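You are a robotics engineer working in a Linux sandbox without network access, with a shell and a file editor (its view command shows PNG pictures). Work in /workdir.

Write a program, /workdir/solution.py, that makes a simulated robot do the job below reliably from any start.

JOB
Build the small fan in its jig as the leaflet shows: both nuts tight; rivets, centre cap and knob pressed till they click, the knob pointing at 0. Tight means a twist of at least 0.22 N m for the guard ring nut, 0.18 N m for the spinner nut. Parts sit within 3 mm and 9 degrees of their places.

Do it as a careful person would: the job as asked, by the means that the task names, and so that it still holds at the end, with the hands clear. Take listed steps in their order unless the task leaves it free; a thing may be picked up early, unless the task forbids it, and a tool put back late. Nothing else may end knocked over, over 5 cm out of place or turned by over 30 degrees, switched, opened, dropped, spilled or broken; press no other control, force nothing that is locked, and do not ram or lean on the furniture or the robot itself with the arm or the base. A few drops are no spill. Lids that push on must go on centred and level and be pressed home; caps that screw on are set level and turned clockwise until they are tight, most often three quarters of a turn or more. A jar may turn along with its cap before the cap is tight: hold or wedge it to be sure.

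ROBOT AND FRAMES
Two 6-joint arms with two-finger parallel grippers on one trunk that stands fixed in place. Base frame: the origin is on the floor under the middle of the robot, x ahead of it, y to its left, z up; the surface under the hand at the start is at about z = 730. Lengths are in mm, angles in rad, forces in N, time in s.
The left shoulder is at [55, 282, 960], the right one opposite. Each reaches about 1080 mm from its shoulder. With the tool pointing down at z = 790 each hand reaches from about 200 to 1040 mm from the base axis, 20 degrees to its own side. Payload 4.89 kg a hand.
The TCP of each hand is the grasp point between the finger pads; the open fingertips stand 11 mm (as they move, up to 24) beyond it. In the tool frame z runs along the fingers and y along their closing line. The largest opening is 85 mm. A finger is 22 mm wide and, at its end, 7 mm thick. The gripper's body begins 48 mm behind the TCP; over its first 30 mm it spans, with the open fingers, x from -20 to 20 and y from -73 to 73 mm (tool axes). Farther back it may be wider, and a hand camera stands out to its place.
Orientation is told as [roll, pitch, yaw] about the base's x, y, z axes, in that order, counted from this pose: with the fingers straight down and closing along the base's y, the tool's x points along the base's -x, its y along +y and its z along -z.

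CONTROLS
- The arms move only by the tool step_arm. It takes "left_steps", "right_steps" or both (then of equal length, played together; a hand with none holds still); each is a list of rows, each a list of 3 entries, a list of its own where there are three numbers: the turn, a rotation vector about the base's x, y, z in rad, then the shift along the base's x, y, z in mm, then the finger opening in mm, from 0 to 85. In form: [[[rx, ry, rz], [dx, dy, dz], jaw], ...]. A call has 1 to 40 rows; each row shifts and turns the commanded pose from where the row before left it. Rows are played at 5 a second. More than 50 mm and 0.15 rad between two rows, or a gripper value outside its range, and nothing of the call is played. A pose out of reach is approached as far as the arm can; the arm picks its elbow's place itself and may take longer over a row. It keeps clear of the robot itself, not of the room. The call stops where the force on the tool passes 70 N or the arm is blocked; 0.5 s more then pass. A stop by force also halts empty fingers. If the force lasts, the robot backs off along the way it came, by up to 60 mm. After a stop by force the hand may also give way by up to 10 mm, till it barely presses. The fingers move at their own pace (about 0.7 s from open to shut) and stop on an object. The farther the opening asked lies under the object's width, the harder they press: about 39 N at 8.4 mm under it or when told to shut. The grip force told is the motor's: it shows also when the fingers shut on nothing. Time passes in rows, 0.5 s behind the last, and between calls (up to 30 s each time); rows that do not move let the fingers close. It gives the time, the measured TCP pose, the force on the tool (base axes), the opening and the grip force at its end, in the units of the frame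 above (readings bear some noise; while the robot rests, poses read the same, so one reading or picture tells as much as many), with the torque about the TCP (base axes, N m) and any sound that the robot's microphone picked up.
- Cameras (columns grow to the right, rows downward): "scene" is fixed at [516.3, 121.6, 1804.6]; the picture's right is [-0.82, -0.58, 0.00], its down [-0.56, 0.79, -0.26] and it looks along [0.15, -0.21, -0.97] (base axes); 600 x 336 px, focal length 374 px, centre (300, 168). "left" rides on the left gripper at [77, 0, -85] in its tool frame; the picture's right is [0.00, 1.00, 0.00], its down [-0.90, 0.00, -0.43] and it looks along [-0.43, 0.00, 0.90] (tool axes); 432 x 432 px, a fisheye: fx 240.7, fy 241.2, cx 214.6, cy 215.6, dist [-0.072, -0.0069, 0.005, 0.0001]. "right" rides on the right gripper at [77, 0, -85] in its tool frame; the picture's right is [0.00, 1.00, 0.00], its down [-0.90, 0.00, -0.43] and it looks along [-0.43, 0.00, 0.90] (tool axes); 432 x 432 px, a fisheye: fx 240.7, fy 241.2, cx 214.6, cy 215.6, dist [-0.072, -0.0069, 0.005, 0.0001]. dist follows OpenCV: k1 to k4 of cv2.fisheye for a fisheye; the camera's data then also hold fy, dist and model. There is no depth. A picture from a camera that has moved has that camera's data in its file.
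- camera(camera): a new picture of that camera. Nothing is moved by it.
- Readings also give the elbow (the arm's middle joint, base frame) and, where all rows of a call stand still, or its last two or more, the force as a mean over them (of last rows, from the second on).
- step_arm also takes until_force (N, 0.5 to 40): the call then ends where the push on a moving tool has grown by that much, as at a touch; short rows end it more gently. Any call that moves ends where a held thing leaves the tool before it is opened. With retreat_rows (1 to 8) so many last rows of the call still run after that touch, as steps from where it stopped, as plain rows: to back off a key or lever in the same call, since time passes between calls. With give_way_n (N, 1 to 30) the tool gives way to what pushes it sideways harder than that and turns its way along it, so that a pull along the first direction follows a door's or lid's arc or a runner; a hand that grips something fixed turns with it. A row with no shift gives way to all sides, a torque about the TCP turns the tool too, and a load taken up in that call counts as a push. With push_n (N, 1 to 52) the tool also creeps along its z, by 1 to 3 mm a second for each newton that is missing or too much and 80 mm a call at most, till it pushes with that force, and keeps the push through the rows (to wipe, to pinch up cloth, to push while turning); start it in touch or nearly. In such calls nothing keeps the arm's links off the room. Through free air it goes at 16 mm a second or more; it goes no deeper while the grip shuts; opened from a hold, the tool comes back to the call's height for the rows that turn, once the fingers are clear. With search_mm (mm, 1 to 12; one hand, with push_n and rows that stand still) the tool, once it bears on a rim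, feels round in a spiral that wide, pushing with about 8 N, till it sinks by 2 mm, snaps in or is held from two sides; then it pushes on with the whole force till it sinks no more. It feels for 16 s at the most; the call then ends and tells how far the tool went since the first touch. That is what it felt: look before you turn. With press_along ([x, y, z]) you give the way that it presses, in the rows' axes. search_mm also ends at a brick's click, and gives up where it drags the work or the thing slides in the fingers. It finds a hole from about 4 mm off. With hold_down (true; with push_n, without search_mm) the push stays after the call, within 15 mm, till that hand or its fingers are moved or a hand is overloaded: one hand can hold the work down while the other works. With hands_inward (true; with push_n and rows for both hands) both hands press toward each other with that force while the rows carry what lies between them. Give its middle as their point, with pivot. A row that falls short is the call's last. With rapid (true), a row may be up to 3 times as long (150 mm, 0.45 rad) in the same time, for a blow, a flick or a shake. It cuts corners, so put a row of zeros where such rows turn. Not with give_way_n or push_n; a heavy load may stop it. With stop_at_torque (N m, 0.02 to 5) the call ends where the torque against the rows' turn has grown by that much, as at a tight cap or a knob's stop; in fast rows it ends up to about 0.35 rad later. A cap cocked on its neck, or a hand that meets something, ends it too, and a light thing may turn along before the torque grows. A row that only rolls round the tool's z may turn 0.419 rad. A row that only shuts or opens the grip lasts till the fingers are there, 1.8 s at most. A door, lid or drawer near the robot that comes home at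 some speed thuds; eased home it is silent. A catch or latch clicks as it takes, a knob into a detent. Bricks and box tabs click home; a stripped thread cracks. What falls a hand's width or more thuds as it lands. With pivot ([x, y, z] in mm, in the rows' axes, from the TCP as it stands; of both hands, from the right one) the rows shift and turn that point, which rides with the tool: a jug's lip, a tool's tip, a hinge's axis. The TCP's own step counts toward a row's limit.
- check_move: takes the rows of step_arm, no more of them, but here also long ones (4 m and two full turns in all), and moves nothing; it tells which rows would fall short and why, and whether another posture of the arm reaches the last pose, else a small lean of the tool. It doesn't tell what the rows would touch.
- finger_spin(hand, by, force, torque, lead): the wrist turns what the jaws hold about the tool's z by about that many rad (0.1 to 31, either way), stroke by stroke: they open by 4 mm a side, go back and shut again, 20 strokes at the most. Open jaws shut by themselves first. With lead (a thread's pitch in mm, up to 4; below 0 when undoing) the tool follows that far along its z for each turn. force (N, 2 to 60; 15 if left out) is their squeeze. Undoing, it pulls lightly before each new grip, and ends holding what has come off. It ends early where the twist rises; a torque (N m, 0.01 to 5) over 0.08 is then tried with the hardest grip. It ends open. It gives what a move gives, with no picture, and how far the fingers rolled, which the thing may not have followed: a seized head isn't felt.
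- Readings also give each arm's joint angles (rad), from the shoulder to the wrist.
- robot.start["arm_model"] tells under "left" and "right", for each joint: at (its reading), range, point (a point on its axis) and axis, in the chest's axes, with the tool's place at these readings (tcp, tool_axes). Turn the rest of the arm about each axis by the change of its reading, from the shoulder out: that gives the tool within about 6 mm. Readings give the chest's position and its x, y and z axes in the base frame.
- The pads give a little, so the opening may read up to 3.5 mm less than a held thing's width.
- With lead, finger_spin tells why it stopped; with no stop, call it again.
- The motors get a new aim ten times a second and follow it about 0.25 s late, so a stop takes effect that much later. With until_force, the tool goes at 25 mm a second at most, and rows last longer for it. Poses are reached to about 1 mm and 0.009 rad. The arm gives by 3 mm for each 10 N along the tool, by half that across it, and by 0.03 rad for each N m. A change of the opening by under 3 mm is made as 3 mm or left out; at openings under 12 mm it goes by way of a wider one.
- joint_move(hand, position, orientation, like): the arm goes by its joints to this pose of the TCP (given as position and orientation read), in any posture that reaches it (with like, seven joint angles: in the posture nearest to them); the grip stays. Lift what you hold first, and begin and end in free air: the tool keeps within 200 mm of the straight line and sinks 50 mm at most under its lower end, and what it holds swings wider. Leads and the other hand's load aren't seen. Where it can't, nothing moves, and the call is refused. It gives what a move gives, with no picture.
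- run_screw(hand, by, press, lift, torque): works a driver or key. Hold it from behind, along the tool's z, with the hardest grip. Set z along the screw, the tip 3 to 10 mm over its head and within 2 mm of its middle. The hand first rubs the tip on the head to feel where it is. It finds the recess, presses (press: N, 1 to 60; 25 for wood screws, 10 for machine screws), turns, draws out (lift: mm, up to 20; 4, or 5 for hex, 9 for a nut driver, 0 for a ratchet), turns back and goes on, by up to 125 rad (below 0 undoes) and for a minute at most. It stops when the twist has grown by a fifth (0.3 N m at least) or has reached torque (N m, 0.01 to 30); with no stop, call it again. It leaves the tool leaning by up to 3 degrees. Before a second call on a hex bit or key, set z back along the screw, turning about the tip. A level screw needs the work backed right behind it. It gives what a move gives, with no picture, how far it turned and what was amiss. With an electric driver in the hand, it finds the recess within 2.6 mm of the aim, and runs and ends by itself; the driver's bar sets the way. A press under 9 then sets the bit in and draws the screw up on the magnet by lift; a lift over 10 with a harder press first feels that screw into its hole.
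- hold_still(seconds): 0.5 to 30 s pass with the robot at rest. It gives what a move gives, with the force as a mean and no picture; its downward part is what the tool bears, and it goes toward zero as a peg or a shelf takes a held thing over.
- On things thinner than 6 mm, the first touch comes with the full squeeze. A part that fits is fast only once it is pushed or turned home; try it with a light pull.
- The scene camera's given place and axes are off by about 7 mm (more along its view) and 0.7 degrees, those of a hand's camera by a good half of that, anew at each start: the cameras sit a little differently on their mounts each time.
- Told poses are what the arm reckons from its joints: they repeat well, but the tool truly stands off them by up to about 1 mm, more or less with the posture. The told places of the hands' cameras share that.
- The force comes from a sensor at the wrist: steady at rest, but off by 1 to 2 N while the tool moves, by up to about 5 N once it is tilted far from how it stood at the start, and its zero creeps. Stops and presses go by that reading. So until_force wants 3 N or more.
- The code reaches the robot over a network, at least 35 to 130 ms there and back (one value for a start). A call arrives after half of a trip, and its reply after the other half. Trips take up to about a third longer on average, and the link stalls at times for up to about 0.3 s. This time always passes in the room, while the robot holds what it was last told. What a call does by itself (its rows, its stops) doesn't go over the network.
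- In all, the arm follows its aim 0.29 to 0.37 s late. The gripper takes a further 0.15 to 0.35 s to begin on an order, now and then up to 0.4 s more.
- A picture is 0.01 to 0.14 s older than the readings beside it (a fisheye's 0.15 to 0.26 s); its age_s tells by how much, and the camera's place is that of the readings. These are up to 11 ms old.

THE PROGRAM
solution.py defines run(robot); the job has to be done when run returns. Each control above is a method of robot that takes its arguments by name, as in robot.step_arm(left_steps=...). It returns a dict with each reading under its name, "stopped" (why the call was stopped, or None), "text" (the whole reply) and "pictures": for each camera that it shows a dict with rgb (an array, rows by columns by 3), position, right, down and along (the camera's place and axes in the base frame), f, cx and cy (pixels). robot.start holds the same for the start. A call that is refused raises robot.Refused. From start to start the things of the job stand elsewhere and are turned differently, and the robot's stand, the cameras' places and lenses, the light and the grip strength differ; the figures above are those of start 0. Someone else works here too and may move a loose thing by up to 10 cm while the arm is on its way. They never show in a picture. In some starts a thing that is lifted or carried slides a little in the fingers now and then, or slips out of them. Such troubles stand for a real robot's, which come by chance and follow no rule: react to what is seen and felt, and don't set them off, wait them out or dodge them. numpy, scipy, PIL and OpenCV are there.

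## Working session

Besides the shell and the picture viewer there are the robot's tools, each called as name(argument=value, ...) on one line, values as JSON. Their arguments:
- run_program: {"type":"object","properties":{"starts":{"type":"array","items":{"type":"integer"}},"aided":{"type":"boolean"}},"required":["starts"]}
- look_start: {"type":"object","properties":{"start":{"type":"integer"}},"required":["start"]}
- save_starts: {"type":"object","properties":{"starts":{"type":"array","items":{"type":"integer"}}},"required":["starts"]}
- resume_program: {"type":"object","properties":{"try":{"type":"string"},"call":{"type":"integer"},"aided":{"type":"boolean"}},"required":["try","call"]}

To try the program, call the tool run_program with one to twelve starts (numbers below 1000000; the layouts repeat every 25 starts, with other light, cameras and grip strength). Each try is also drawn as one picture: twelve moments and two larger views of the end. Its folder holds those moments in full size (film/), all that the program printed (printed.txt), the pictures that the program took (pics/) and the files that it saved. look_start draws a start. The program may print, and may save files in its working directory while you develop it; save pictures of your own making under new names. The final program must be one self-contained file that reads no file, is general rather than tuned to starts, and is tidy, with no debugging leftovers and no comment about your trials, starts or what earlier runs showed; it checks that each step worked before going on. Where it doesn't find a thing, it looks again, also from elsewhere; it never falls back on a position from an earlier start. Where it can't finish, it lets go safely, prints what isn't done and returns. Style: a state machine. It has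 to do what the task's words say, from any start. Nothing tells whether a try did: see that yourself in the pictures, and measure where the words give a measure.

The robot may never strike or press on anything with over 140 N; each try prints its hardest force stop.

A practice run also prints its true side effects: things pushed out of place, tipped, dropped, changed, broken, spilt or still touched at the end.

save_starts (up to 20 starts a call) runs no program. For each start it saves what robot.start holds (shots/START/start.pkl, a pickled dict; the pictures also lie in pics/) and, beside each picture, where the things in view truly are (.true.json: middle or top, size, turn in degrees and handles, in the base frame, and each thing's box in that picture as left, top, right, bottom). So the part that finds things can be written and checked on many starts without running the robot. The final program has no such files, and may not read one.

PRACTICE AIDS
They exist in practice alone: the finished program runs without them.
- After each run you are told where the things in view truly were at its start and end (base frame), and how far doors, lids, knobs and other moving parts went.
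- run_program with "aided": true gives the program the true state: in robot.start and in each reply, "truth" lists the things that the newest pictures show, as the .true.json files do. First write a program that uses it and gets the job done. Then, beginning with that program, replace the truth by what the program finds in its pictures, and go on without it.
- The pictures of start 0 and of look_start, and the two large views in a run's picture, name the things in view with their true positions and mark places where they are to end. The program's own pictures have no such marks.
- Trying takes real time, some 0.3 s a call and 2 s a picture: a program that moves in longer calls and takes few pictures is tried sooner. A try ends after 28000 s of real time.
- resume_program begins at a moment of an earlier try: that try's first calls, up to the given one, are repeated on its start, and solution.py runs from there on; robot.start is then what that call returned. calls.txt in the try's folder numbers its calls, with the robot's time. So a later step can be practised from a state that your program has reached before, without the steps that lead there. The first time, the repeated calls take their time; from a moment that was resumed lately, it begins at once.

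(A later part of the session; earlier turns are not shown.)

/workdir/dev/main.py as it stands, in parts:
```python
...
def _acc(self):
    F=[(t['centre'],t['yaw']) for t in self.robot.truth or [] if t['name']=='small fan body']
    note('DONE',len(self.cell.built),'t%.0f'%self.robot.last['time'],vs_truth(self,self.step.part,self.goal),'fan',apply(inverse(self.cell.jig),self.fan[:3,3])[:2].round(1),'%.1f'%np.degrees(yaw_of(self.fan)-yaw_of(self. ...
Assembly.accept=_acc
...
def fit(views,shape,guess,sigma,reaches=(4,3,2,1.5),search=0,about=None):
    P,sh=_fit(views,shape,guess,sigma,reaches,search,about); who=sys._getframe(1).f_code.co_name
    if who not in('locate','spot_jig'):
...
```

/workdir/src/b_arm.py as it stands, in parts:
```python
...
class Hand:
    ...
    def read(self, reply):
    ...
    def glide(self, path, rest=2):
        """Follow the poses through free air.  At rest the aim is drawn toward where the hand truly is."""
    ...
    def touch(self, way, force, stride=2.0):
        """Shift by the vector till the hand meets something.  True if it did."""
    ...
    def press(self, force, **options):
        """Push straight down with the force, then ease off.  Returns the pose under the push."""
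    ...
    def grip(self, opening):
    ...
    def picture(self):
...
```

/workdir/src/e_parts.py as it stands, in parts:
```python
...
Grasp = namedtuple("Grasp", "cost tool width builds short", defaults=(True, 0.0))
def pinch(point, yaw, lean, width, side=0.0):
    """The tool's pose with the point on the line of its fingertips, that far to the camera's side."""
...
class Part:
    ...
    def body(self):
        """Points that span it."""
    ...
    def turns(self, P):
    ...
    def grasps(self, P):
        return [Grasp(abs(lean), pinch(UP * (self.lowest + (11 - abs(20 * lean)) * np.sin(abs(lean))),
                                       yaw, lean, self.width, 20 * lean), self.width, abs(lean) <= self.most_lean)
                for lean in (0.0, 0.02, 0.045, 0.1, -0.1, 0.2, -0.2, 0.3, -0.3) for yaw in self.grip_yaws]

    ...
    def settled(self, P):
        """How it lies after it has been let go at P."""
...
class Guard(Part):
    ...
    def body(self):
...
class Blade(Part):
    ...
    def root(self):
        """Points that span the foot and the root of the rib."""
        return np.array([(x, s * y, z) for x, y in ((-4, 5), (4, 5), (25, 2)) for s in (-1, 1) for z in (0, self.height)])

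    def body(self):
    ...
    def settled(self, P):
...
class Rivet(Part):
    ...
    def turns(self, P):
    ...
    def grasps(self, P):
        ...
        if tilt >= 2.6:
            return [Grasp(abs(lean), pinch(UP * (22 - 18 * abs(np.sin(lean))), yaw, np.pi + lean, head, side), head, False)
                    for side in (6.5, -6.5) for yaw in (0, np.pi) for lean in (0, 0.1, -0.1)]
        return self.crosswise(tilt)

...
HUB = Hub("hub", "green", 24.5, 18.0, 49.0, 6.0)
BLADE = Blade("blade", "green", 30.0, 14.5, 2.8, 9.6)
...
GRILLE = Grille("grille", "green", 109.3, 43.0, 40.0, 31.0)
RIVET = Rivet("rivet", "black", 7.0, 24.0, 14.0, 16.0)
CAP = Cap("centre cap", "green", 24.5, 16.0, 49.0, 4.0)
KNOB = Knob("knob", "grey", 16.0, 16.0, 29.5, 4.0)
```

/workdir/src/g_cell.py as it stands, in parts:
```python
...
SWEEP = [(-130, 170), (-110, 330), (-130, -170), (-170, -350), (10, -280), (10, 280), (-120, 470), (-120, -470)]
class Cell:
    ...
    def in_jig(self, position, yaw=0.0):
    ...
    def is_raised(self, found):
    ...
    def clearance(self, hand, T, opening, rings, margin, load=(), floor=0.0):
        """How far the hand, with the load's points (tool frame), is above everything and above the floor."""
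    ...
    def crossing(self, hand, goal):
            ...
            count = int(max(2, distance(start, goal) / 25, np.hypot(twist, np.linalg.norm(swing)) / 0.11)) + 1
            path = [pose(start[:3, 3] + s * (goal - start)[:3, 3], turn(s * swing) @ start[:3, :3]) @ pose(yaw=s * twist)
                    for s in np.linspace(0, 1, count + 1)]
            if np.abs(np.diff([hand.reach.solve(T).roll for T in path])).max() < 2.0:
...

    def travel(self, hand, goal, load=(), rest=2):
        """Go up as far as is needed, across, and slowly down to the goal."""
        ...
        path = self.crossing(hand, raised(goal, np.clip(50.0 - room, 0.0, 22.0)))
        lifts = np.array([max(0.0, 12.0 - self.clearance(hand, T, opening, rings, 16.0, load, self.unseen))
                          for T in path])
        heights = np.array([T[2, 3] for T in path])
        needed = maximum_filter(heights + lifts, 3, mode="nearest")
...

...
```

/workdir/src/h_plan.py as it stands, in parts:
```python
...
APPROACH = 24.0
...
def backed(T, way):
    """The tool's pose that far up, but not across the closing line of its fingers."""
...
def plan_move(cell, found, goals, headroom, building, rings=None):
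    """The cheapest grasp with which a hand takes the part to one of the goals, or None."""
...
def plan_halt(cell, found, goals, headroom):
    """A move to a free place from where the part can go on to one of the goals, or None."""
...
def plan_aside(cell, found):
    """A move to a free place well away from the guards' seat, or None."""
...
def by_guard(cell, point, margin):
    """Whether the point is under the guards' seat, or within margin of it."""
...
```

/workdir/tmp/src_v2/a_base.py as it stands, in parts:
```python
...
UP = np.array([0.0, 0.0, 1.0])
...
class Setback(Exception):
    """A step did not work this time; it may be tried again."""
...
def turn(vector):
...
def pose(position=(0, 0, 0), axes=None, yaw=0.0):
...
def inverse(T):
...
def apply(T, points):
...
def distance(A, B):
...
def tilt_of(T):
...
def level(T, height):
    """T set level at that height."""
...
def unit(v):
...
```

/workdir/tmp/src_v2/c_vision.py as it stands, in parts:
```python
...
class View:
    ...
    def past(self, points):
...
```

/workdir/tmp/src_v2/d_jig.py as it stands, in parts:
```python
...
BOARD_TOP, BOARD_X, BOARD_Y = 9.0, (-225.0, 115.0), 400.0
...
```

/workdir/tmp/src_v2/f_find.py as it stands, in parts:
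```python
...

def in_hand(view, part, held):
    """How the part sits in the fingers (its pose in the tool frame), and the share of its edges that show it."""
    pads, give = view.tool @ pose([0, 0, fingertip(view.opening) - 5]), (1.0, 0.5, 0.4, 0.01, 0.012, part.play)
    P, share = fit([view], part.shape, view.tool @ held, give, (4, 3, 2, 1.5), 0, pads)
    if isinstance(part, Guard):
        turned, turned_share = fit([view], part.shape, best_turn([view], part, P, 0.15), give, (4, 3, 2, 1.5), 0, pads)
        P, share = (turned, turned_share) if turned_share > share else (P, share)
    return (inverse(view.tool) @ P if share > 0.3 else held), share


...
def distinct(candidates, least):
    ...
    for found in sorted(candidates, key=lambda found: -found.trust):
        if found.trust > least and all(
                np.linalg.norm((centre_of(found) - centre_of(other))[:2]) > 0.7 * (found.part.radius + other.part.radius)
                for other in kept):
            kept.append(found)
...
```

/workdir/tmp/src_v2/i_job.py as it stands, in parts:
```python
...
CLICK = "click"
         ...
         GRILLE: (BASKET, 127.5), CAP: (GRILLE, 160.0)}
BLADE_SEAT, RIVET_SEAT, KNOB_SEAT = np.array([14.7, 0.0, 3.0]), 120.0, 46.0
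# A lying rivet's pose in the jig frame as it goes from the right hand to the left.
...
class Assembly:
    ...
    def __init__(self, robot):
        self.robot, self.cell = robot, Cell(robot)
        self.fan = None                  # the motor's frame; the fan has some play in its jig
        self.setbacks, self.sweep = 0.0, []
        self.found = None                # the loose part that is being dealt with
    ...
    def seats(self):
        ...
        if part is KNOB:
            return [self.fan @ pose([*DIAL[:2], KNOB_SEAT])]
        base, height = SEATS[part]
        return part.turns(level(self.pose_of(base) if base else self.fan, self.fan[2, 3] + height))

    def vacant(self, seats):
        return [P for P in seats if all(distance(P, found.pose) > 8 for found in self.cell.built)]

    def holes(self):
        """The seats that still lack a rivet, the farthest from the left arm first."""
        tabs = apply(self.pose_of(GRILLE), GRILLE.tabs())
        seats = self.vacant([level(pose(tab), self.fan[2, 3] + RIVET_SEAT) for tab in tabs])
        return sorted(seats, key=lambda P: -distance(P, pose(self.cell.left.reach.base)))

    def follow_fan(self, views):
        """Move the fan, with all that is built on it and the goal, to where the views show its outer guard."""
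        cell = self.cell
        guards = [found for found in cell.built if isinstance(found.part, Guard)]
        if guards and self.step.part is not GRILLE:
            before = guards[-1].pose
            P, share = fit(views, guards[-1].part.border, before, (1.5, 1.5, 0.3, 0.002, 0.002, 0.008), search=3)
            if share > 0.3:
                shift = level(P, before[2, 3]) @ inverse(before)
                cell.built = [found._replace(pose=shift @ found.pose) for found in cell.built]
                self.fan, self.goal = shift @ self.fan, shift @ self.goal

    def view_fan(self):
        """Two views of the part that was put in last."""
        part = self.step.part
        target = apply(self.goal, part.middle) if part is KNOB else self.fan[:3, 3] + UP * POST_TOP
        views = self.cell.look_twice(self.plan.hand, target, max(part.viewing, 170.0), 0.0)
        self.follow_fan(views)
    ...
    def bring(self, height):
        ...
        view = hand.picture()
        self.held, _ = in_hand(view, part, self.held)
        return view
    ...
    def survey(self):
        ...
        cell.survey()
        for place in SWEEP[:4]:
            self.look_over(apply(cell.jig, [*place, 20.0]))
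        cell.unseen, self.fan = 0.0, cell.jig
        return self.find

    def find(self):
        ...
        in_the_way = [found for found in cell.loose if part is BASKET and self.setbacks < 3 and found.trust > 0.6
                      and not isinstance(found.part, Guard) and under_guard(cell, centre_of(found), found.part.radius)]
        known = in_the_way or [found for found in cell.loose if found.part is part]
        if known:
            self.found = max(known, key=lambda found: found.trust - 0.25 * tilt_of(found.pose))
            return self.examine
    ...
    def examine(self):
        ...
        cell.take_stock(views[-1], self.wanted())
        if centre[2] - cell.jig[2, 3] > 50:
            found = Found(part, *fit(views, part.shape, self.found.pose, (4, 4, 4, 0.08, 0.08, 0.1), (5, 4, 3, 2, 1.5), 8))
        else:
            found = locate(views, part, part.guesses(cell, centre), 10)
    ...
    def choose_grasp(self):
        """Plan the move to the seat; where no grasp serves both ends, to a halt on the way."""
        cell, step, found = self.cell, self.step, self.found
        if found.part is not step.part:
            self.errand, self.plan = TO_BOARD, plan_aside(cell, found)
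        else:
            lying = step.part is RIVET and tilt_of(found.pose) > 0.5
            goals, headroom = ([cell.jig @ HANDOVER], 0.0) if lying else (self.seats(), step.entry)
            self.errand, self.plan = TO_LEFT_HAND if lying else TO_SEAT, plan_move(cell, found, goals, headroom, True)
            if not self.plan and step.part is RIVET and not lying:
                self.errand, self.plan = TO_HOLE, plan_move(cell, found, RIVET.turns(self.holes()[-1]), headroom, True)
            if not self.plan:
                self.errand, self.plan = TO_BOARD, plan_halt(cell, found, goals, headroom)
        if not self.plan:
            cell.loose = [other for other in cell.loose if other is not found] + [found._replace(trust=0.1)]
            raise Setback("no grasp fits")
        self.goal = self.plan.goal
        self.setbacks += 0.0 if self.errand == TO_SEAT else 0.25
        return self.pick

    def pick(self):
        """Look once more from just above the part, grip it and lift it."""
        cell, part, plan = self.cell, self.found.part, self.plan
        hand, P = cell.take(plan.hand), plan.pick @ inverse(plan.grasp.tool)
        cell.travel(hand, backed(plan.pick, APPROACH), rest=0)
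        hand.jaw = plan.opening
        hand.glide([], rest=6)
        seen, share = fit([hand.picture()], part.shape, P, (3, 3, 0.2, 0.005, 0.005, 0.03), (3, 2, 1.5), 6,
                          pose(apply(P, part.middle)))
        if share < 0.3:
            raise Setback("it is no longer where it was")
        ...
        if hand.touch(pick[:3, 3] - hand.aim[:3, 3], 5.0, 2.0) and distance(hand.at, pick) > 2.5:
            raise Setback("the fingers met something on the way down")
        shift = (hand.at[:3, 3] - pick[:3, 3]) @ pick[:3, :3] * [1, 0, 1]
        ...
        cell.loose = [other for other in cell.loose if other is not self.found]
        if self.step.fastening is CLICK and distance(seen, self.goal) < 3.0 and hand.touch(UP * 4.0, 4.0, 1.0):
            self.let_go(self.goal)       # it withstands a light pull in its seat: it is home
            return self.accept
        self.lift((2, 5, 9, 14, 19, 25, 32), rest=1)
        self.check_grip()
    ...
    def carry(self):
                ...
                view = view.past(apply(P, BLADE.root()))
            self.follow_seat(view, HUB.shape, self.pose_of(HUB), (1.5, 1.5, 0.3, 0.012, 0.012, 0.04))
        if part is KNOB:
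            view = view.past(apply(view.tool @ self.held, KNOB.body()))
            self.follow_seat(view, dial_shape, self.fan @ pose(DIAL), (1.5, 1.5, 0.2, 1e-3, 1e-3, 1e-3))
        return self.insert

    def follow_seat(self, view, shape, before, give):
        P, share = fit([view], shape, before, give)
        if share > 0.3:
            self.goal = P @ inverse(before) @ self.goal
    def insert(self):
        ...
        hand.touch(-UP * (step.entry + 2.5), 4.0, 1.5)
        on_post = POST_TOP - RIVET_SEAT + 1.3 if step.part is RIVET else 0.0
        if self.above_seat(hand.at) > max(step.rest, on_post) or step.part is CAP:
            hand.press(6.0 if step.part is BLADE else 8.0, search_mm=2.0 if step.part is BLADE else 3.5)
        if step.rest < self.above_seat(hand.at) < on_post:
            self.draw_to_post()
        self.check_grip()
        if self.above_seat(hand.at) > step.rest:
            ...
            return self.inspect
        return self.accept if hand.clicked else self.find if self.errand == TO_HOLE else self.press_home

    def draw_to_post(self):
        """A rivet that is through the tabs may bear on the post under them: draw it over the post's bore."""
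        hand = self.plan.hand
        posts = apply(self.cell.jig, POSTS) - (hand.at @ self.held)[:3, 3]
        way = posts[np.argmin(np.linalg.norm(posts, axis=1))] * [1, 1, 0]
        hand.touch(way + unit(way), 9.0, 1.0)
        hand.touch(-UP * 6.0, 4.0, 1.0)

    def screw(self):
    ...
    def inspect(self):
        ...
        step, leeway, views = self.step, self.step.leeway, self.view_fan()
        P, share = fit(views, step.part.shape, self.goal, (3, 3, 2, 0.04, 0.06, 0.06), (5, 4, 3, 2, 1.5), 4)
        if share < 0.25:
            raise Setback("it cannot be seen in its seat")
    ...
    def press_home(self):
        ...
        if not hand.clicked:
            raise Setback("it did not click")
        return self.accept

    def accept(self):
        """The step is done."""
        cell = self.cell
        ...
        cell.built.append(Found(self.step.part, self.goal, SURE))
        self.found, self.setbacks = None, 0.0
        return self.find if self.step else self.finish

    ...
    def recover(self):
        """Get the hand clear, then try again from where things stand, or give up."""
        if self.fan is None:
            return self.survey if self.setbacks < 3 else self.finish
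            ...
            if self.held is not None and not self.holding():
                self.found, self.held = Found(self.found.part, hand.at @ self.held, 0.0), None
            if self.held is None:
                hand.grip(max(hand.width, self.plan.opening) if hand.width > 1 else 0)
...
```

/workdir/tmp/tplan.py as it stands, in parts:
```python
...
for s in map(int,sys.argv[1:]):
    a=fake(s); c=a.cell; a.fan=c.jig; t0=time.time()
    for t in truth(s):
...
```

View /workdir/tmp/m.png

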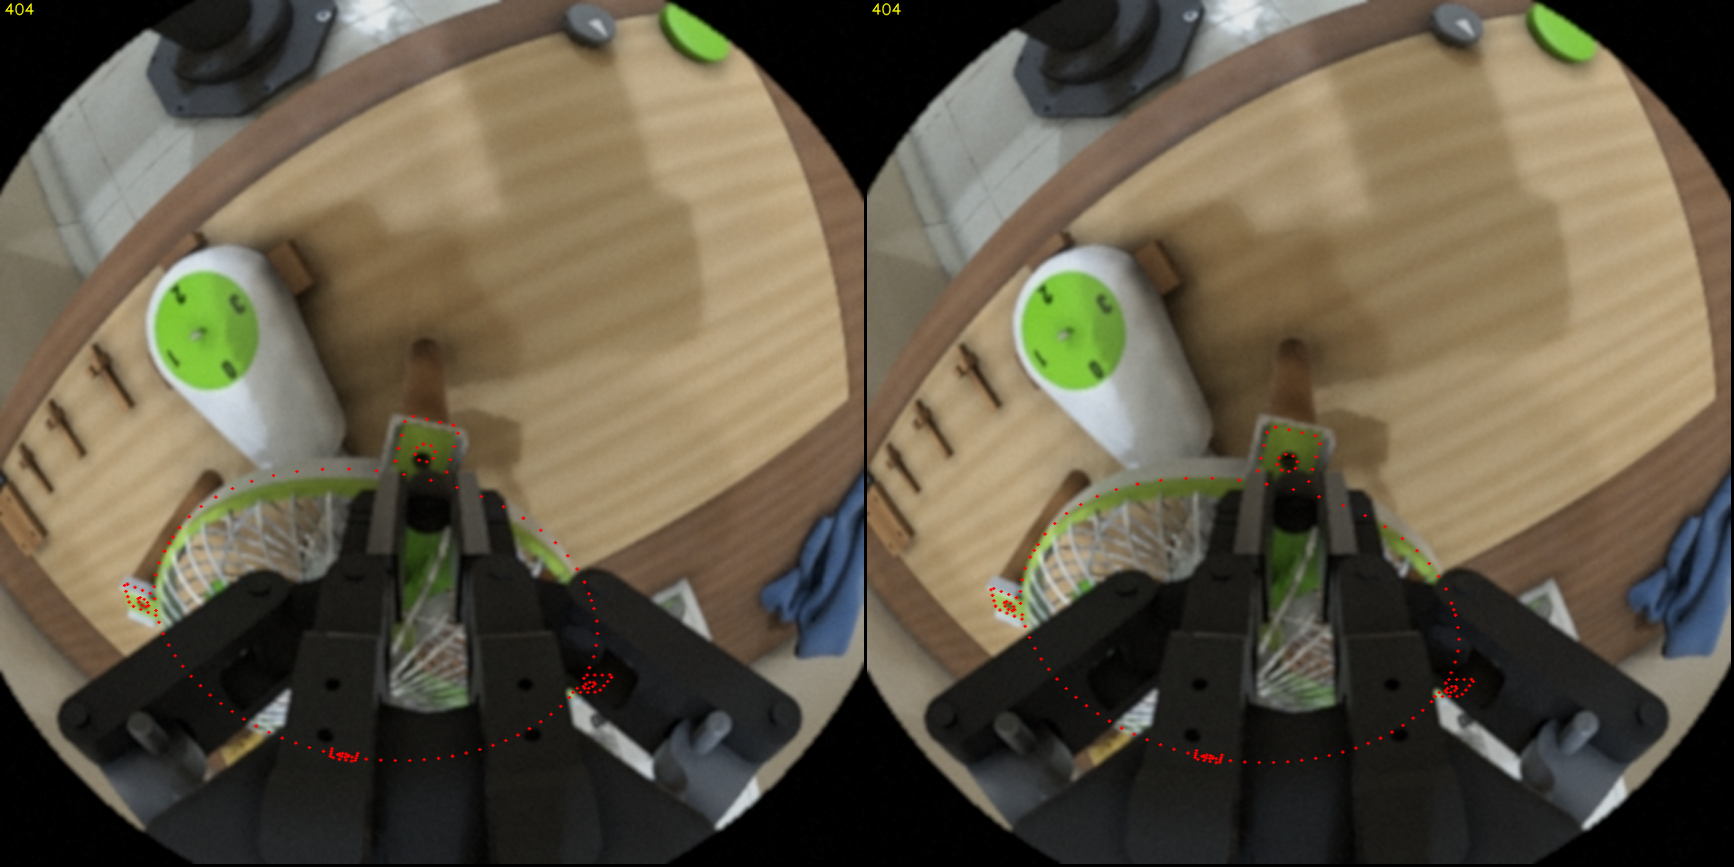

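```bash
cd /workdir && python3 - <<'E'
def sub(f,a,b,n=1):
    p='src/'+f; s=open(p).read(); assert s.count(a)>=1,(f,a); assert n!=1 or s.count(a)==1,(f,a,s.count(a)); open(p,'w').write(s.replace(a,b))
sub('f_find.py','''def in_hand(view, part, held):''','''def best_fit(*fits):
    return max(fits, key=lambda result: result[1])


def fit_turning(views, part, shape, guess, give, span, **options):
    """Like fit, but with a scan of the turns within the span: the few marks of a guard are easily missed."""
    P, share = fit(views, shape, guess, give, **options)
    if not isinstance(part, Guard):
        return P, share
    return best_fit((P, share), fit(views, shape, best_turn(views, part, P, span), give, **options))


def in_hand(view, part, held):''')
sub('f_find.py','''    P, share = fit([view], part.shape, view.tool @ held, give, (4, 3, 2, 1.5), 0, pads)
    if isinstance(part, Guard):
        turned, turned_share = fit([view], part.shape, best_turn([view], part, P, 0.15), give, (4, 3, 2, 1.5), 0, pads)
        P, share = (turned, turned_share) if turned_share > share else (P, share)
    return (inverse(view.tool) @ P if share > 0.3 else held), share
''','''    P, share = fit_turning([view], part, part.shape, view.tool @ held, give, 0.15, about=pads)
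    return inverse(view.tool) @ P if share > 0.3 else held
''')
sub('f_find.py','''    """How the part sits in the fingers (its pose in the tool frame), and the share of its edges that show it."""''','''    """How the part sits in the fingers: its pose in the tool frame."""''')
sub('f_find.py','''        if found.trust > least and all(
                np.linalg.norm((centre_of(found) - centre_of(other))[:2]) > 0.7 * (found.part.radius + other.part.radius)
                for other in kept):''','''        if found.trust > least and all(np.linalg.norm((centre_of(found) - centre_of(other))[:2])
                                       > 0.7 * (found.part.radius + other.part.radius) for other in kept):''')

f='i_job.py'
sub(f,'''BLADE_SEAT, RIVET_SEAT, KNOB_SEAT = np.array([14.7, 0.0, 3.0]), 120.0, 46.0''','''BLADE_SEAT, KNOB_SEAT = np.array([14.7, 0.0, 3.0]), np.array([*DIAL[:2], 46.0])''')
sub(f,'''        self.fan = None                  # the motor's frame; the fan has some play in its jig
''','''        self.motor = None                # the jig frame, moved to the motor's axis: the fan has play in its jig
''')
sub(f,'''            return [self.fan @ pose([*DIAL[:2], KNOB_SEAT])]
        base, height = SEATS[part]
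        return part.turns(level(self.pose_of(base) if base else self.fan, self.fan[2, 3] + height))

    def vacant(self, seats):
        return [P for P in seats if all(distance(P, found.pose) > 8 for found in self.cell.built)]

    def holes(self):
        """The seats that still lack a rivet, the farthest from the left arm first."""
        tabs = apply(self.pose_of(GRILLE), GRILLE.tabs())
        seats = self.vacant([level(pose(tab), self.fan[2, 3] + RIVET_SEAT) for tab in tabs])
        return sorted(seats, key=lambda P: -distance(P, pose(self.cell.left.reach.base)))

    def follow_fan(self, views):
        """Move the fan, with all that is built on it and the goal, to where the views show its outer guard."""
        cell = self.cell
        guards = [found for found in cell.built if isinstance(found.part, Guard)]
        if guards and self.step.part is not GRILLE:
            before = guards[-1].pose
            P, share = fit(views, guards[-1].part.border, before, (1.5, 1.5, 0.3, 0.002, 0.002, 0.008), search=3)
            if share > 0.3:
                shift = level(P, before[2, 3]) @ inverse(before)
                cell.built = [found._replace(pose=shift @ found.pose) for found in cell.built]
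                self.fan, self.goal = shift @ self.fan, shift @ self.goal

    def view_fan(self):
        """Two views of the part that was put in last."""
        part = self.step.part
        target = apply(self.goal, part.middle) if part is KNOB else self.fan[:3, 3] + UP * POST_TOP
''','''            return [self.cell.in_jig(KNOB_SEAT)]
        base, height = SEATS[part]
        return part.turns(level(self.pose_of(base) if base else self.motor, self.motor[2, 3] + height))

    def vacant(self, seats):
        others = [found for found in self.cell.built + self.cell.loose if found is not self.found]
        return [P for P in seats if all(distance(P, found.pose) > 9 for found in others if found.part is self.step.part)]

    def holes(self):
        """The seats that still lack a rivet, the farthest from the left arm first."""
        return sorted(self.vacant(self.cell.holes()), key=lambda P: -distance(P, pose(self.cell.left.reach.base)))

    def follow_fan(self, views):
        """Move the fan, with all that is built on it and the goal, to where the views show its outer guard."""
        cell = self.cell
        guards = [found for found in cell.built if isinstance(found.part, Guard)]
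        if guards and self.step.part not in (GRILLE, KNOB):
            part, before, _ = guards[-1]
            P, share = fit_turning(views, part, part.border, before, (2, 2, 0.3, 0.002, 0.002, 0.01), 0.055, search=4)
            if share > 0.3:
                shift = level(P, before[2, 3]) @ inverse(before)
                cell.built = [found._replace(pose=shift @ found.pose) for found in cell.built]
                self.motor, self.goal = pose(apply(shift, self.motor[:3, 3]), cell.jig[:3, :3]), shift @ self.goal

    def view_fan(self):
        """Two views of the part that was put in last."""
        part = self.step.part
        target = apply(self.goal, part.middle) if part is KNOB else self.motor[:3, 3] + UP * POST_TOP
''')
sub(f,'''        self.held, _ = in_hand(view, part, self.held)''','''        self.held = in_hand(view, part, self.held)''')
sub(f,'''        for place in SWEEP[:4]:
            self.look_over(apply(cell.jig, [*place, 20.0]))
        cell.unseen, self.fan = 0.0, cell.jig
''','''        for number, place in enumerate(SWEEP):
            if number < 4 or self.wanted() - Counter(found.part for found in cell.loose):
                self.look_over(apply(cell.jig, [*place, 20.0]))
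        cell.unseen, self.motor = 0.0, cell.jig
''')
sub(f,'''                      and not isinstance(found.part, Guard) and under_guard(cell, centre_of(found), found.part.radius)]
''','''                      and not isinstance(found.part, (Guard, Blade)) and by_guard(cell, centre_of(found), 56.0)]
''')
sub(f,'''            self.found = max(known, key=lambda found: found.trust - 0.25 * tilt_of(found.pose))''','''            self.found = max(known, key=lambda found: found.trust + cell.is_raised(found) - 0.25 * tilt_of(found.pose))''')
sub(f,'''        if centre[2] - cell.jig[2, 3] > 50:
            found = Found(part, *fit(views, part.shape, self.found.pose, (4, 4, 4, 0.08, 0.08, 0.1), (5, 4, 3, 2, 1.5), 8))
''','''        if cell.is_raised(self.found) and part is not RIVET:
            found = Found(part, *fit_near(views, part, self.found.pose, (4, 4, 4, 0.08, 0.08, 0.1), 8))
''')
sub('f_find.py','''def in_hand(view, part, held):''','''def fit_near(views, part, guess, give, search):
    """The part's pose and share, from a fit that starts at the guess or from one that first scans around it."""
    return best_fit(*(fit(views, part.shape, guess, give, (4, 3, 2, 1.5), pixels) for pixels in (0, search)))


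def in_hand(view, part, held):''')
sub(f,'''        cell, step, found = self.cell, self.step, self.found
        if found.part is not step.part:
            self.errand, self.plan = TO_BOARD, plan_aside(cell, found)
        else:
            lying = step.part is RIVET and tilt_of(found.pose) > 0.5
            goals, headroom = ([cell.jig @ HANDOVER], 0.0) if lying else (self.seats(), step.entry)
            self.errand, self.plan = TO_LEFT_HAND if lying else TO_SEAT, plan_move(cell, found, goals, headroom, True)
            if not self.plan and step.part is RIVET and not lying:
                self.errand, self.plan = TO_HOLE, plan_move(cell, found, RIVET.turns(self.holes()[-1]), headroom, True)
            if not self.plan:
                self.errand, self.plan = TO_BOARD, plan_halt(cell, found, goals, headroom)
        if not self.plan:
            cell.loose = [other for other in cell.loose if other is not found] + [found._replace(trust=0.1)]
            raise Setback("no grasp fits")
        self.goal = self.plan.goal
        self.setbacks += 0.0 if self.errand == TO_SEAT else 0.25
        return self.pick
''','''        cell, step, found = self.cell, self.step, self.found
        cell.daring = 0.5 * int(self.setbacks)
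        if found.part is not step.part:
            errand, plan = TO_BOARD, plan_aside(cell, found)
        else:
            lying = step.part is RIVET and tilt_of(found.pose) > 0.5
            goals, headroom = ([cell.jig @ HANDOVER], 0.0) if lying else (self.seats(), step.entry)
            errand, plan = TO_LEFT_HAND if lying else TO_SEAT, plan_move(cell, found, goals, headroom, True)
            if not plan and step.part is RIVET and cell.is_raised(found):
                self.goal = level(found.pose, goals[0][2, 3])
                return self.press_home
            if not plan and step.part is RIVET and not lying:
                errand, plan = TO_HOLE, plan_move(cell, found, RIVET.turns(self.holes()[-1]), headroom, True)
            if not plan:
                errand, plan = TO_BOARD, plan_halt(cell, found, goals, headroom)
        if not plan:
            cell.loose = [other for other in cell.loose if other is not found] + [found._replace(trust=0.1)]
            raise Setback("no grasp fits")
        self.errand, self.plan, self.goal = errand, plan, plan.goal
        self.setbacks += 0.0 if errand == TO_SEAT else 0.25
        return self.pick
''')
sub(f,'''        cell.travel(hand, backed(plan.pick, APPROACH), rest=0)
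        hand.jaw = plan.opening
        hand.glide([], rest=6)
        seen, share = fit([hand.picture()], part.shape, P, (3, 3, 0.2, 0.005, 0.005, 0.03), (3, 2, 1.5), 6,
                          pose(apply(P, part.middle)))
''','''        hand.grip(plan.opening)
        cell.travel(hand, backed(plan.pick, APPROACH), rest=3)
        views, middle = [hand.picture()], pose(apply(P, part.middle))
        seen, share = best_fit(*(fit(views, part.shape, P, (3, 3, 0.2, 0.005, 0.005, 0.03), (3, 2, 1.5), search, middle)
                                 for search in (0, 6)))
''')
sub(f,'''            raise Setback("the fingers met something on the way down")''','''            cell.blocked.append(pick)
            raise Setback("the fingers met something on the way down")''')
sub(f,'''        if self.step.fastening is CLICK and distance(seen, self.goal) < 3.0 and hand.touch(UP * 4.0, 4.0, 1.0):
            self.let_go(self.goal)       # it withstands a light pull in its seat: it is home
            return self.accept
''','''        if self.step.fastening is CLICK and cell.is_raised(self.found) and hand.touch(UP * 5.0, 4.0, 1.0):
            self.goal = level(seen, self.seats()[0][2, 3])      # it withstands a light pull: it is home
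            self.let_go(self.goal)
            return self.accept
''')
sub(f,'''            self.follow_seat(view, HUB.shape, self.pose_of(HUB), (1.5, 1.5, 0.3, 0.012, 0.012, 0.04))
        if part is KNOB:
            view = view.past(apply(view.tool @ self.held, KNOB.body()))
            self.follow_seat(view, dial_shape, self.fan @ pose(DIAL), (1.5, 1.5, 0.2, 1e-3, 1e-3, 1e-3))
        return self.insert

    def follow_seat(self, view, shape, before, give):
        P, share = fit([view], shape, before, give)
''','''            self.follow_seat(view, HUB.shape, self.pose_of(HUB), (1.5, 1.5, 0.3, 0.012, 0.012, 0.04), 0)
        if part is KNOB:
            view = view.past(apply(view.tool @ self.held, KNOB.body()))
            self.follow_seat(view, dial_shape, self.goal @ pose(DIAL - KNOB_SEAT), (3, 3, 0.2, 1e-3, 1e-3, 1e-3), 6)
        return self.insert

    def follow_seat(self, view, shape, before, give, search):
        P, share = fit([view], shape, before, give, search=search)
''')
sub(f,'''        on_post = POST_TOP - RIVET_SEAT + 1.3 if step.part is RIVET else 0.0
        if self.above_seat(hand.at) > max(step.rest, on_post) or step.part is CAP:
            hand.press(6.0 if step.part is BLADE else 8.0, search_mm=2.0 if step.part is BLADE else 3.5)
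        if step.rest < self.above_seat(hand.at) < on_post:
            self.draw_to_post()
''','''        on_post = POST_TOP - RIVET_SEAT + 1.8 if step.part is RIVET else -np.inf
        if self.above_seat(hand.at) > max(step.rest, on_post) or step.part is CAP:
            hand.press(6.0 if step.part is BLADE else 8.0, search_mm=2.0 if step.part is BLADE else 3.5)
        if self.above_seat(hand.at) < on_post:
            self.draw_to_post()
''')
sub(f,'''        return self.accept if hand.clicked else self.find if self.errand == TO_HOLE else self.press_home
''','''        return self.accept if hand.clicked else self.choose_grasp if self.errand == TO_HOLE else self.press_home
''')
sub(f,'''        """A rivet that is through the tabs may bear on the post under them: draw it over the post's bore."""
        hand = self.plan.hand
        posts = apply(self.cell.jig, POSTS) - (hand.at @ self.held)[:3, 3]
        way = posts[np.argmin(np.linalg.norm(posts, axis=1))] * [1, 1, 0]
        hand.touch(way + unit(way), 9.0, 1.0)
        hand.touch(-UP * 6.0, 4.0, 1.0)
''','''        """A rivet that is through the tabs may bear on the post under them: draw it, and the fan, over the bore."""
        hand = self.plan.hand
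        for _ in range(3):
            ways = (apply(self.cell.jig, POSTS) - (hand.at @ self.held)[:3, 3]) * [1, 1, 0]
            way = min(ways, key=np.linalg.norm)
            if np.linalg.norm(way) < (2.0 if self.above_seat(hand.at) < self.step.rest - 0.5 else 0.8):
                return
            hand.touch(way, 9.0, 1.0)
            hand.touch(-UP * 6.0, 4.0, 1.0)
''')
sub(f,'''        P, share = fit(views, step.part.shape, self.goal, (3, 3, 2, 0.04, 0.06, 0.06), (5, 4, 3, 2, 1.5), 4)
''','''        P, share = fit_near(views, step.part, step.part.settled(self.goal), (3, 3, 2, 0.04, 0.05, 0.06), 5)
''')
sub(f,'''            raise Setback("it did not click")
        return self.accept
''','''            raise Setback("it did not click")
        if self.step.part is RIVET:
            self.view_fan()
        return self.accept
''')
sub(f,'''        self.found, self.setbacks = None, 0.0
''','''        self.found, self.setbacks, cell.blocked = None, 0.0, []
''')
sub(f,'''        if self.fan is None:''','''        if self.motor is None:''')
sub(f,'''                self.found, self.held = Found(self.found.part, hand.at @ self.held, 0.0), None
''','''                self.found, self.held = Found(self.found.part, hand.at @ self.held, 0.5), None
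                if distance(self.found.pose, self.goal) < self.step.entry + 12:
                    self.cell.loose.append(self.found._replace(pose=self.goal))
''')
sub('g_cell.py','''        lifts = np.array([max(0.0, 12.0 - self.clearance(hand, T, opening, rings, 16.0, load, self.unseen))
                          for T in path])
''','''        floor = max(self.unseen, BOARD_TOP + GRILLE.height - 7.0)
        lifts = np.array([max(0.0, 12.0 - self.clearance(hand, T, opening, rings, 16.0, load, floor)) for T in path])
''')
sub('e_parts.py','''        return np.array([(x, s * y, z) for x, y in ((-4, 5), (4, 5), (25, 2)) for s in (-1, 1) for z in (0, self.height)])''','''        return np.array([(x, s * y, z) for x, y in ((-4, 5), (4, 5), (25, 2)) for s in (-1, 1)
                         for z in (0, self.height)])''')
sub('e_parts.py','''            return [Grasp(abs(lean), pinch(UP * (22 - 18 * abs(np.sin(lean))), yaw, np.pi + lean, head, side), head, False)
                    for side''','''            return [Grasp(abs(lean), pinch(UP * (22 - 18 * abs(lean)), yaw, np.pi + lean, head, side), head, False)
                    for side''')
E
sed -i 's/self.fan\[:3,3\]/self.motor[:3,3]/; s/yaw_of(self.fan)/yaw_of(([self.cell.jig]+[x.pose for x in self.cell.built if x.part is BASKET])[-1])/' dev/main.py
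sed -i "s/who=sys._getframe(1).f_code.co_name/fr=sys._getframe(1); who=fr.f_code.co_name\n    while who in('<genexpr>','fit_turning','fit_near'): fr=fr.f_back; who=fr.f_code.co_name/" dev/main.py
sed -i 's/a.fan=c.jig/a.motor=c.jig/' tmp/tplan.py
./build.sh dev/main.py; awk 'length>120{print FILENAME": "FNR}' src/*.py
(python3 tmp/tplan.py 0 1 2 3 4 5 6 7 8 9 10 11 12 > tmp/o1 2>&1 & python3 tmp/tplan.py 13 14 15 16 17 18 19 20 21 22 23 24 > tmp/o2 2>&1; wait); cat tmp/o1 tmp/o2
```

```text
built 2064 lines
src/g_cell.py: 99
src/i_job.py: 78
  FAIL rivet [-211.9 -343.1   18.4] dir 0 tilt 117 best clearance -8.53908390811307
0 NL17>17~b BL NL HL3>3 bR bR bR SR18>0 GR rR rR17>17 rR(4)~b rR0>46~L r:FAIL CL17>6 KL 9s
1 BL NL HL bR bR bR SL GR rR rR9>9 rR rR0>46~L CL KL 0s
2 BL NL3>3 HL6>6 bR bR bR14>14 SL21>3 GR6>6 rR17>17 rR29>29 rR~b rR0>46~L rR(4)~b rR0>46~L CL21>11 KL 2s
3 BL NL HL16>0 bR bR bR5>5 SL GR rR9>9 rR23>23 rR(4)0>46~L rR(4)~b rR0>46~L CL KL 1s
4 BL NL HL bR bR bR5>5 SL GR rR9>9 rR23>23 rR rR6>6~b rR0>46~L CL21>0 KL 1s
5 BL NL HL bR bR bR SL GR rR rR9>9 rR0>46~L rR0>46~L CL KL 0s
6 BL NL HL bR bR bR SL GR rR rR9>9 rR~b rR0>46~L rR~b rR0>46~L CL KL 1s
7 BL NL HL bR bR bR SL GR rR~b rR0>46~L~h rR rR(2)~b rR0>46~L rR~b rR0>46~L rR(4)0>46~L CL20>0 KL 2s
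8 BL NL HL17>0 bR bR bR SL GR rR rR rR rR~b rR0>46~L CL14>0 KL 1s
9 NL17>17~b BL NL HL bR bR bR5>5 SL GR rR9>9 rR23>23 rR~b rR0>46~L rR(4)~b rR0>46~L CL15>0 KL30>1 2s
10 BL NL HL bR bR bR SL GR rR rR rR rR CL KL 0s
11 NR17>17~b BL NL HL bR bR bR5>5 SL23>0 GR rR9>9 rR23>23 rR~b rR0>46~L rR(4)0>18~b rR0>46~L CL KL 2s
12 BL NL HL bR bR bR SL GR rR rR9>9 rR rR~b rR0>46~L CL17>0 KL 1s
13 BL NL HL bR bR bR SL GR rR9>9 rR23>23 rR rR0>46~L CL17>0 KL24>0 1s
14 BL NL HL bR bR bR SL GR rR rR9>9 rR rR0>63~b rR0>46~L CL KL 1s
15 NL11>11~b BL NR3>3 HL6>6 bR bR bR14>14 SL23>3 GR6>6 rR17>17 rR29>29 rR rR~b rR0>46~L CL6>6 KL 2s
16 HL17>17~b BL NL HL bR bR bR SL GR rR9>9 rR23>23 rR rR CL15>0 KL 1s
17 SL11>11~b BL NL20>0 HL bR bR bR SL GR rR rR9>9 rR(4)0>46~L rR(2)0>46~L CL KL 1s
18 HL6>6~b BL NL25>0 HL bR bR bR SL GR rR rR0>46~L rR~b rR0>46~L rR~b rR0>46~L CL KL 2s
19 BL NL HL bR bR bR5>5 SL GR rR9>9 rR23>23 rR rR0>46~L CL KL 0s
20 BL NR HR bR bR bR SR GR rR rR9>9 rR rR(2)0>46~L CR3>3 KL 1s
21 BL NR HR bR bR bR9>9 SR18>1 GR3>3 rR9>9 rR29>29 rR rR0>46~L CL21>11 KL 1s
22 NL11>11~b BL NL HL bR bR bR SL GR rR rR9>9 rR rR(2)0>46~L CL18>0 KL 1s
23 BL NL HL bR bR bR SL GR rR rR rR0>46~L rR(4)0>18~b rR0>46~L CL3>3 KL 1s
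24 BL NR HR bR bR bR9>9 SR GR3>3 rR9>9 rR29>29 rR rR~b rR0>46~L CL4>17 KL 1s
```

```bash
cd /workdir && python3 - <<'E'
def sub(f,a,b,n=1):
    p='src/'+f; s=open(p).read(); assert s.count(a)>=1,(f,a); assert n!=1 or s.count(a)==1,(f,a,s.count(a)); open(p,'w').write(s.replace(a,b))
sub('e_parts.py','''        return [Grasp(abs(lean), pinch(UP * (self.lowest + (11 - abs(20 * lean)) * np.sin(abs(lean))),
                                       yaw, lean, self.width, 20 * lean), self.width, abs(lean) <= self.most_lean)
''','''        return [Grasp(abs(lean) + 0.3 * min(1.0, abs(lean) / self.most_lean),
                      pinch(UP * (self.lowest + (11 - abs(20 * lean)) * np.sin(abs(lean))), yaw, lean, self.width,
                            20 * lean), self.width, abs(lean) <= self.most_lean)
''')
sub('g_cell.py','''            path = [pose(start[:3, 3] + s * (goal - start)[:3, 3], turn(s * swing) @ start[:3, :3]) @ pose(yaw=s * twist)
                    for s in np.linspace(0, 1, count + 1)]''','''            path = [pose(start[:3, 3] + s * (goal - start)[:3, 3], turn(s * swing) @ start[:3, :3])
                    @ pose(yaw=s * twist) for s in np.linspace(0, 1, count + 1)]''')
sub('i_job.py','''        others = [found for found in self.cell.built + self.cell.loose if found is not self.found]
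        return [P for P in seats if all(distance(P, found.pose) > 9 for found in others if found.part is self.step.part)]
''','''        taken = [found.pose for found in self.cell.built + self.cell.loose
                 if found.part is self.step.part and found is not self.found]
        return [P for P in seats if all(distance(P, other) > 9 for other in taken)]
''')
E
./build.sh dev/main.py; python3 tmp/tplan.py 2 15 21 24
```

```text
built 2066 lines
2 BL NR HL3>3 bR bR bR14>14 SR19>1 GR3>3 rR17>17 rR29>29 rR~b rR0>46~L rR(4)~b rR0>46~L CL21>6 KL 2s
15 NL11>11~b BL NR HL3>3 bR bR bR14>14 SR21>1 GR3>3 rR17>17 rR29>29 rR rR~b rR0>46~L CL6>6 KL 1s
21 BL NR HR bR bR bR9>9 SR17>0 GR rR9>9 rR29>29 rR rR0>46~L CL21>11 KL 1s
24 BL NR HR bR bR bR9>9 SR GR rR9>9 rR29>29 rR rR~b rR0>46~L CL17>11 KL 1s
```

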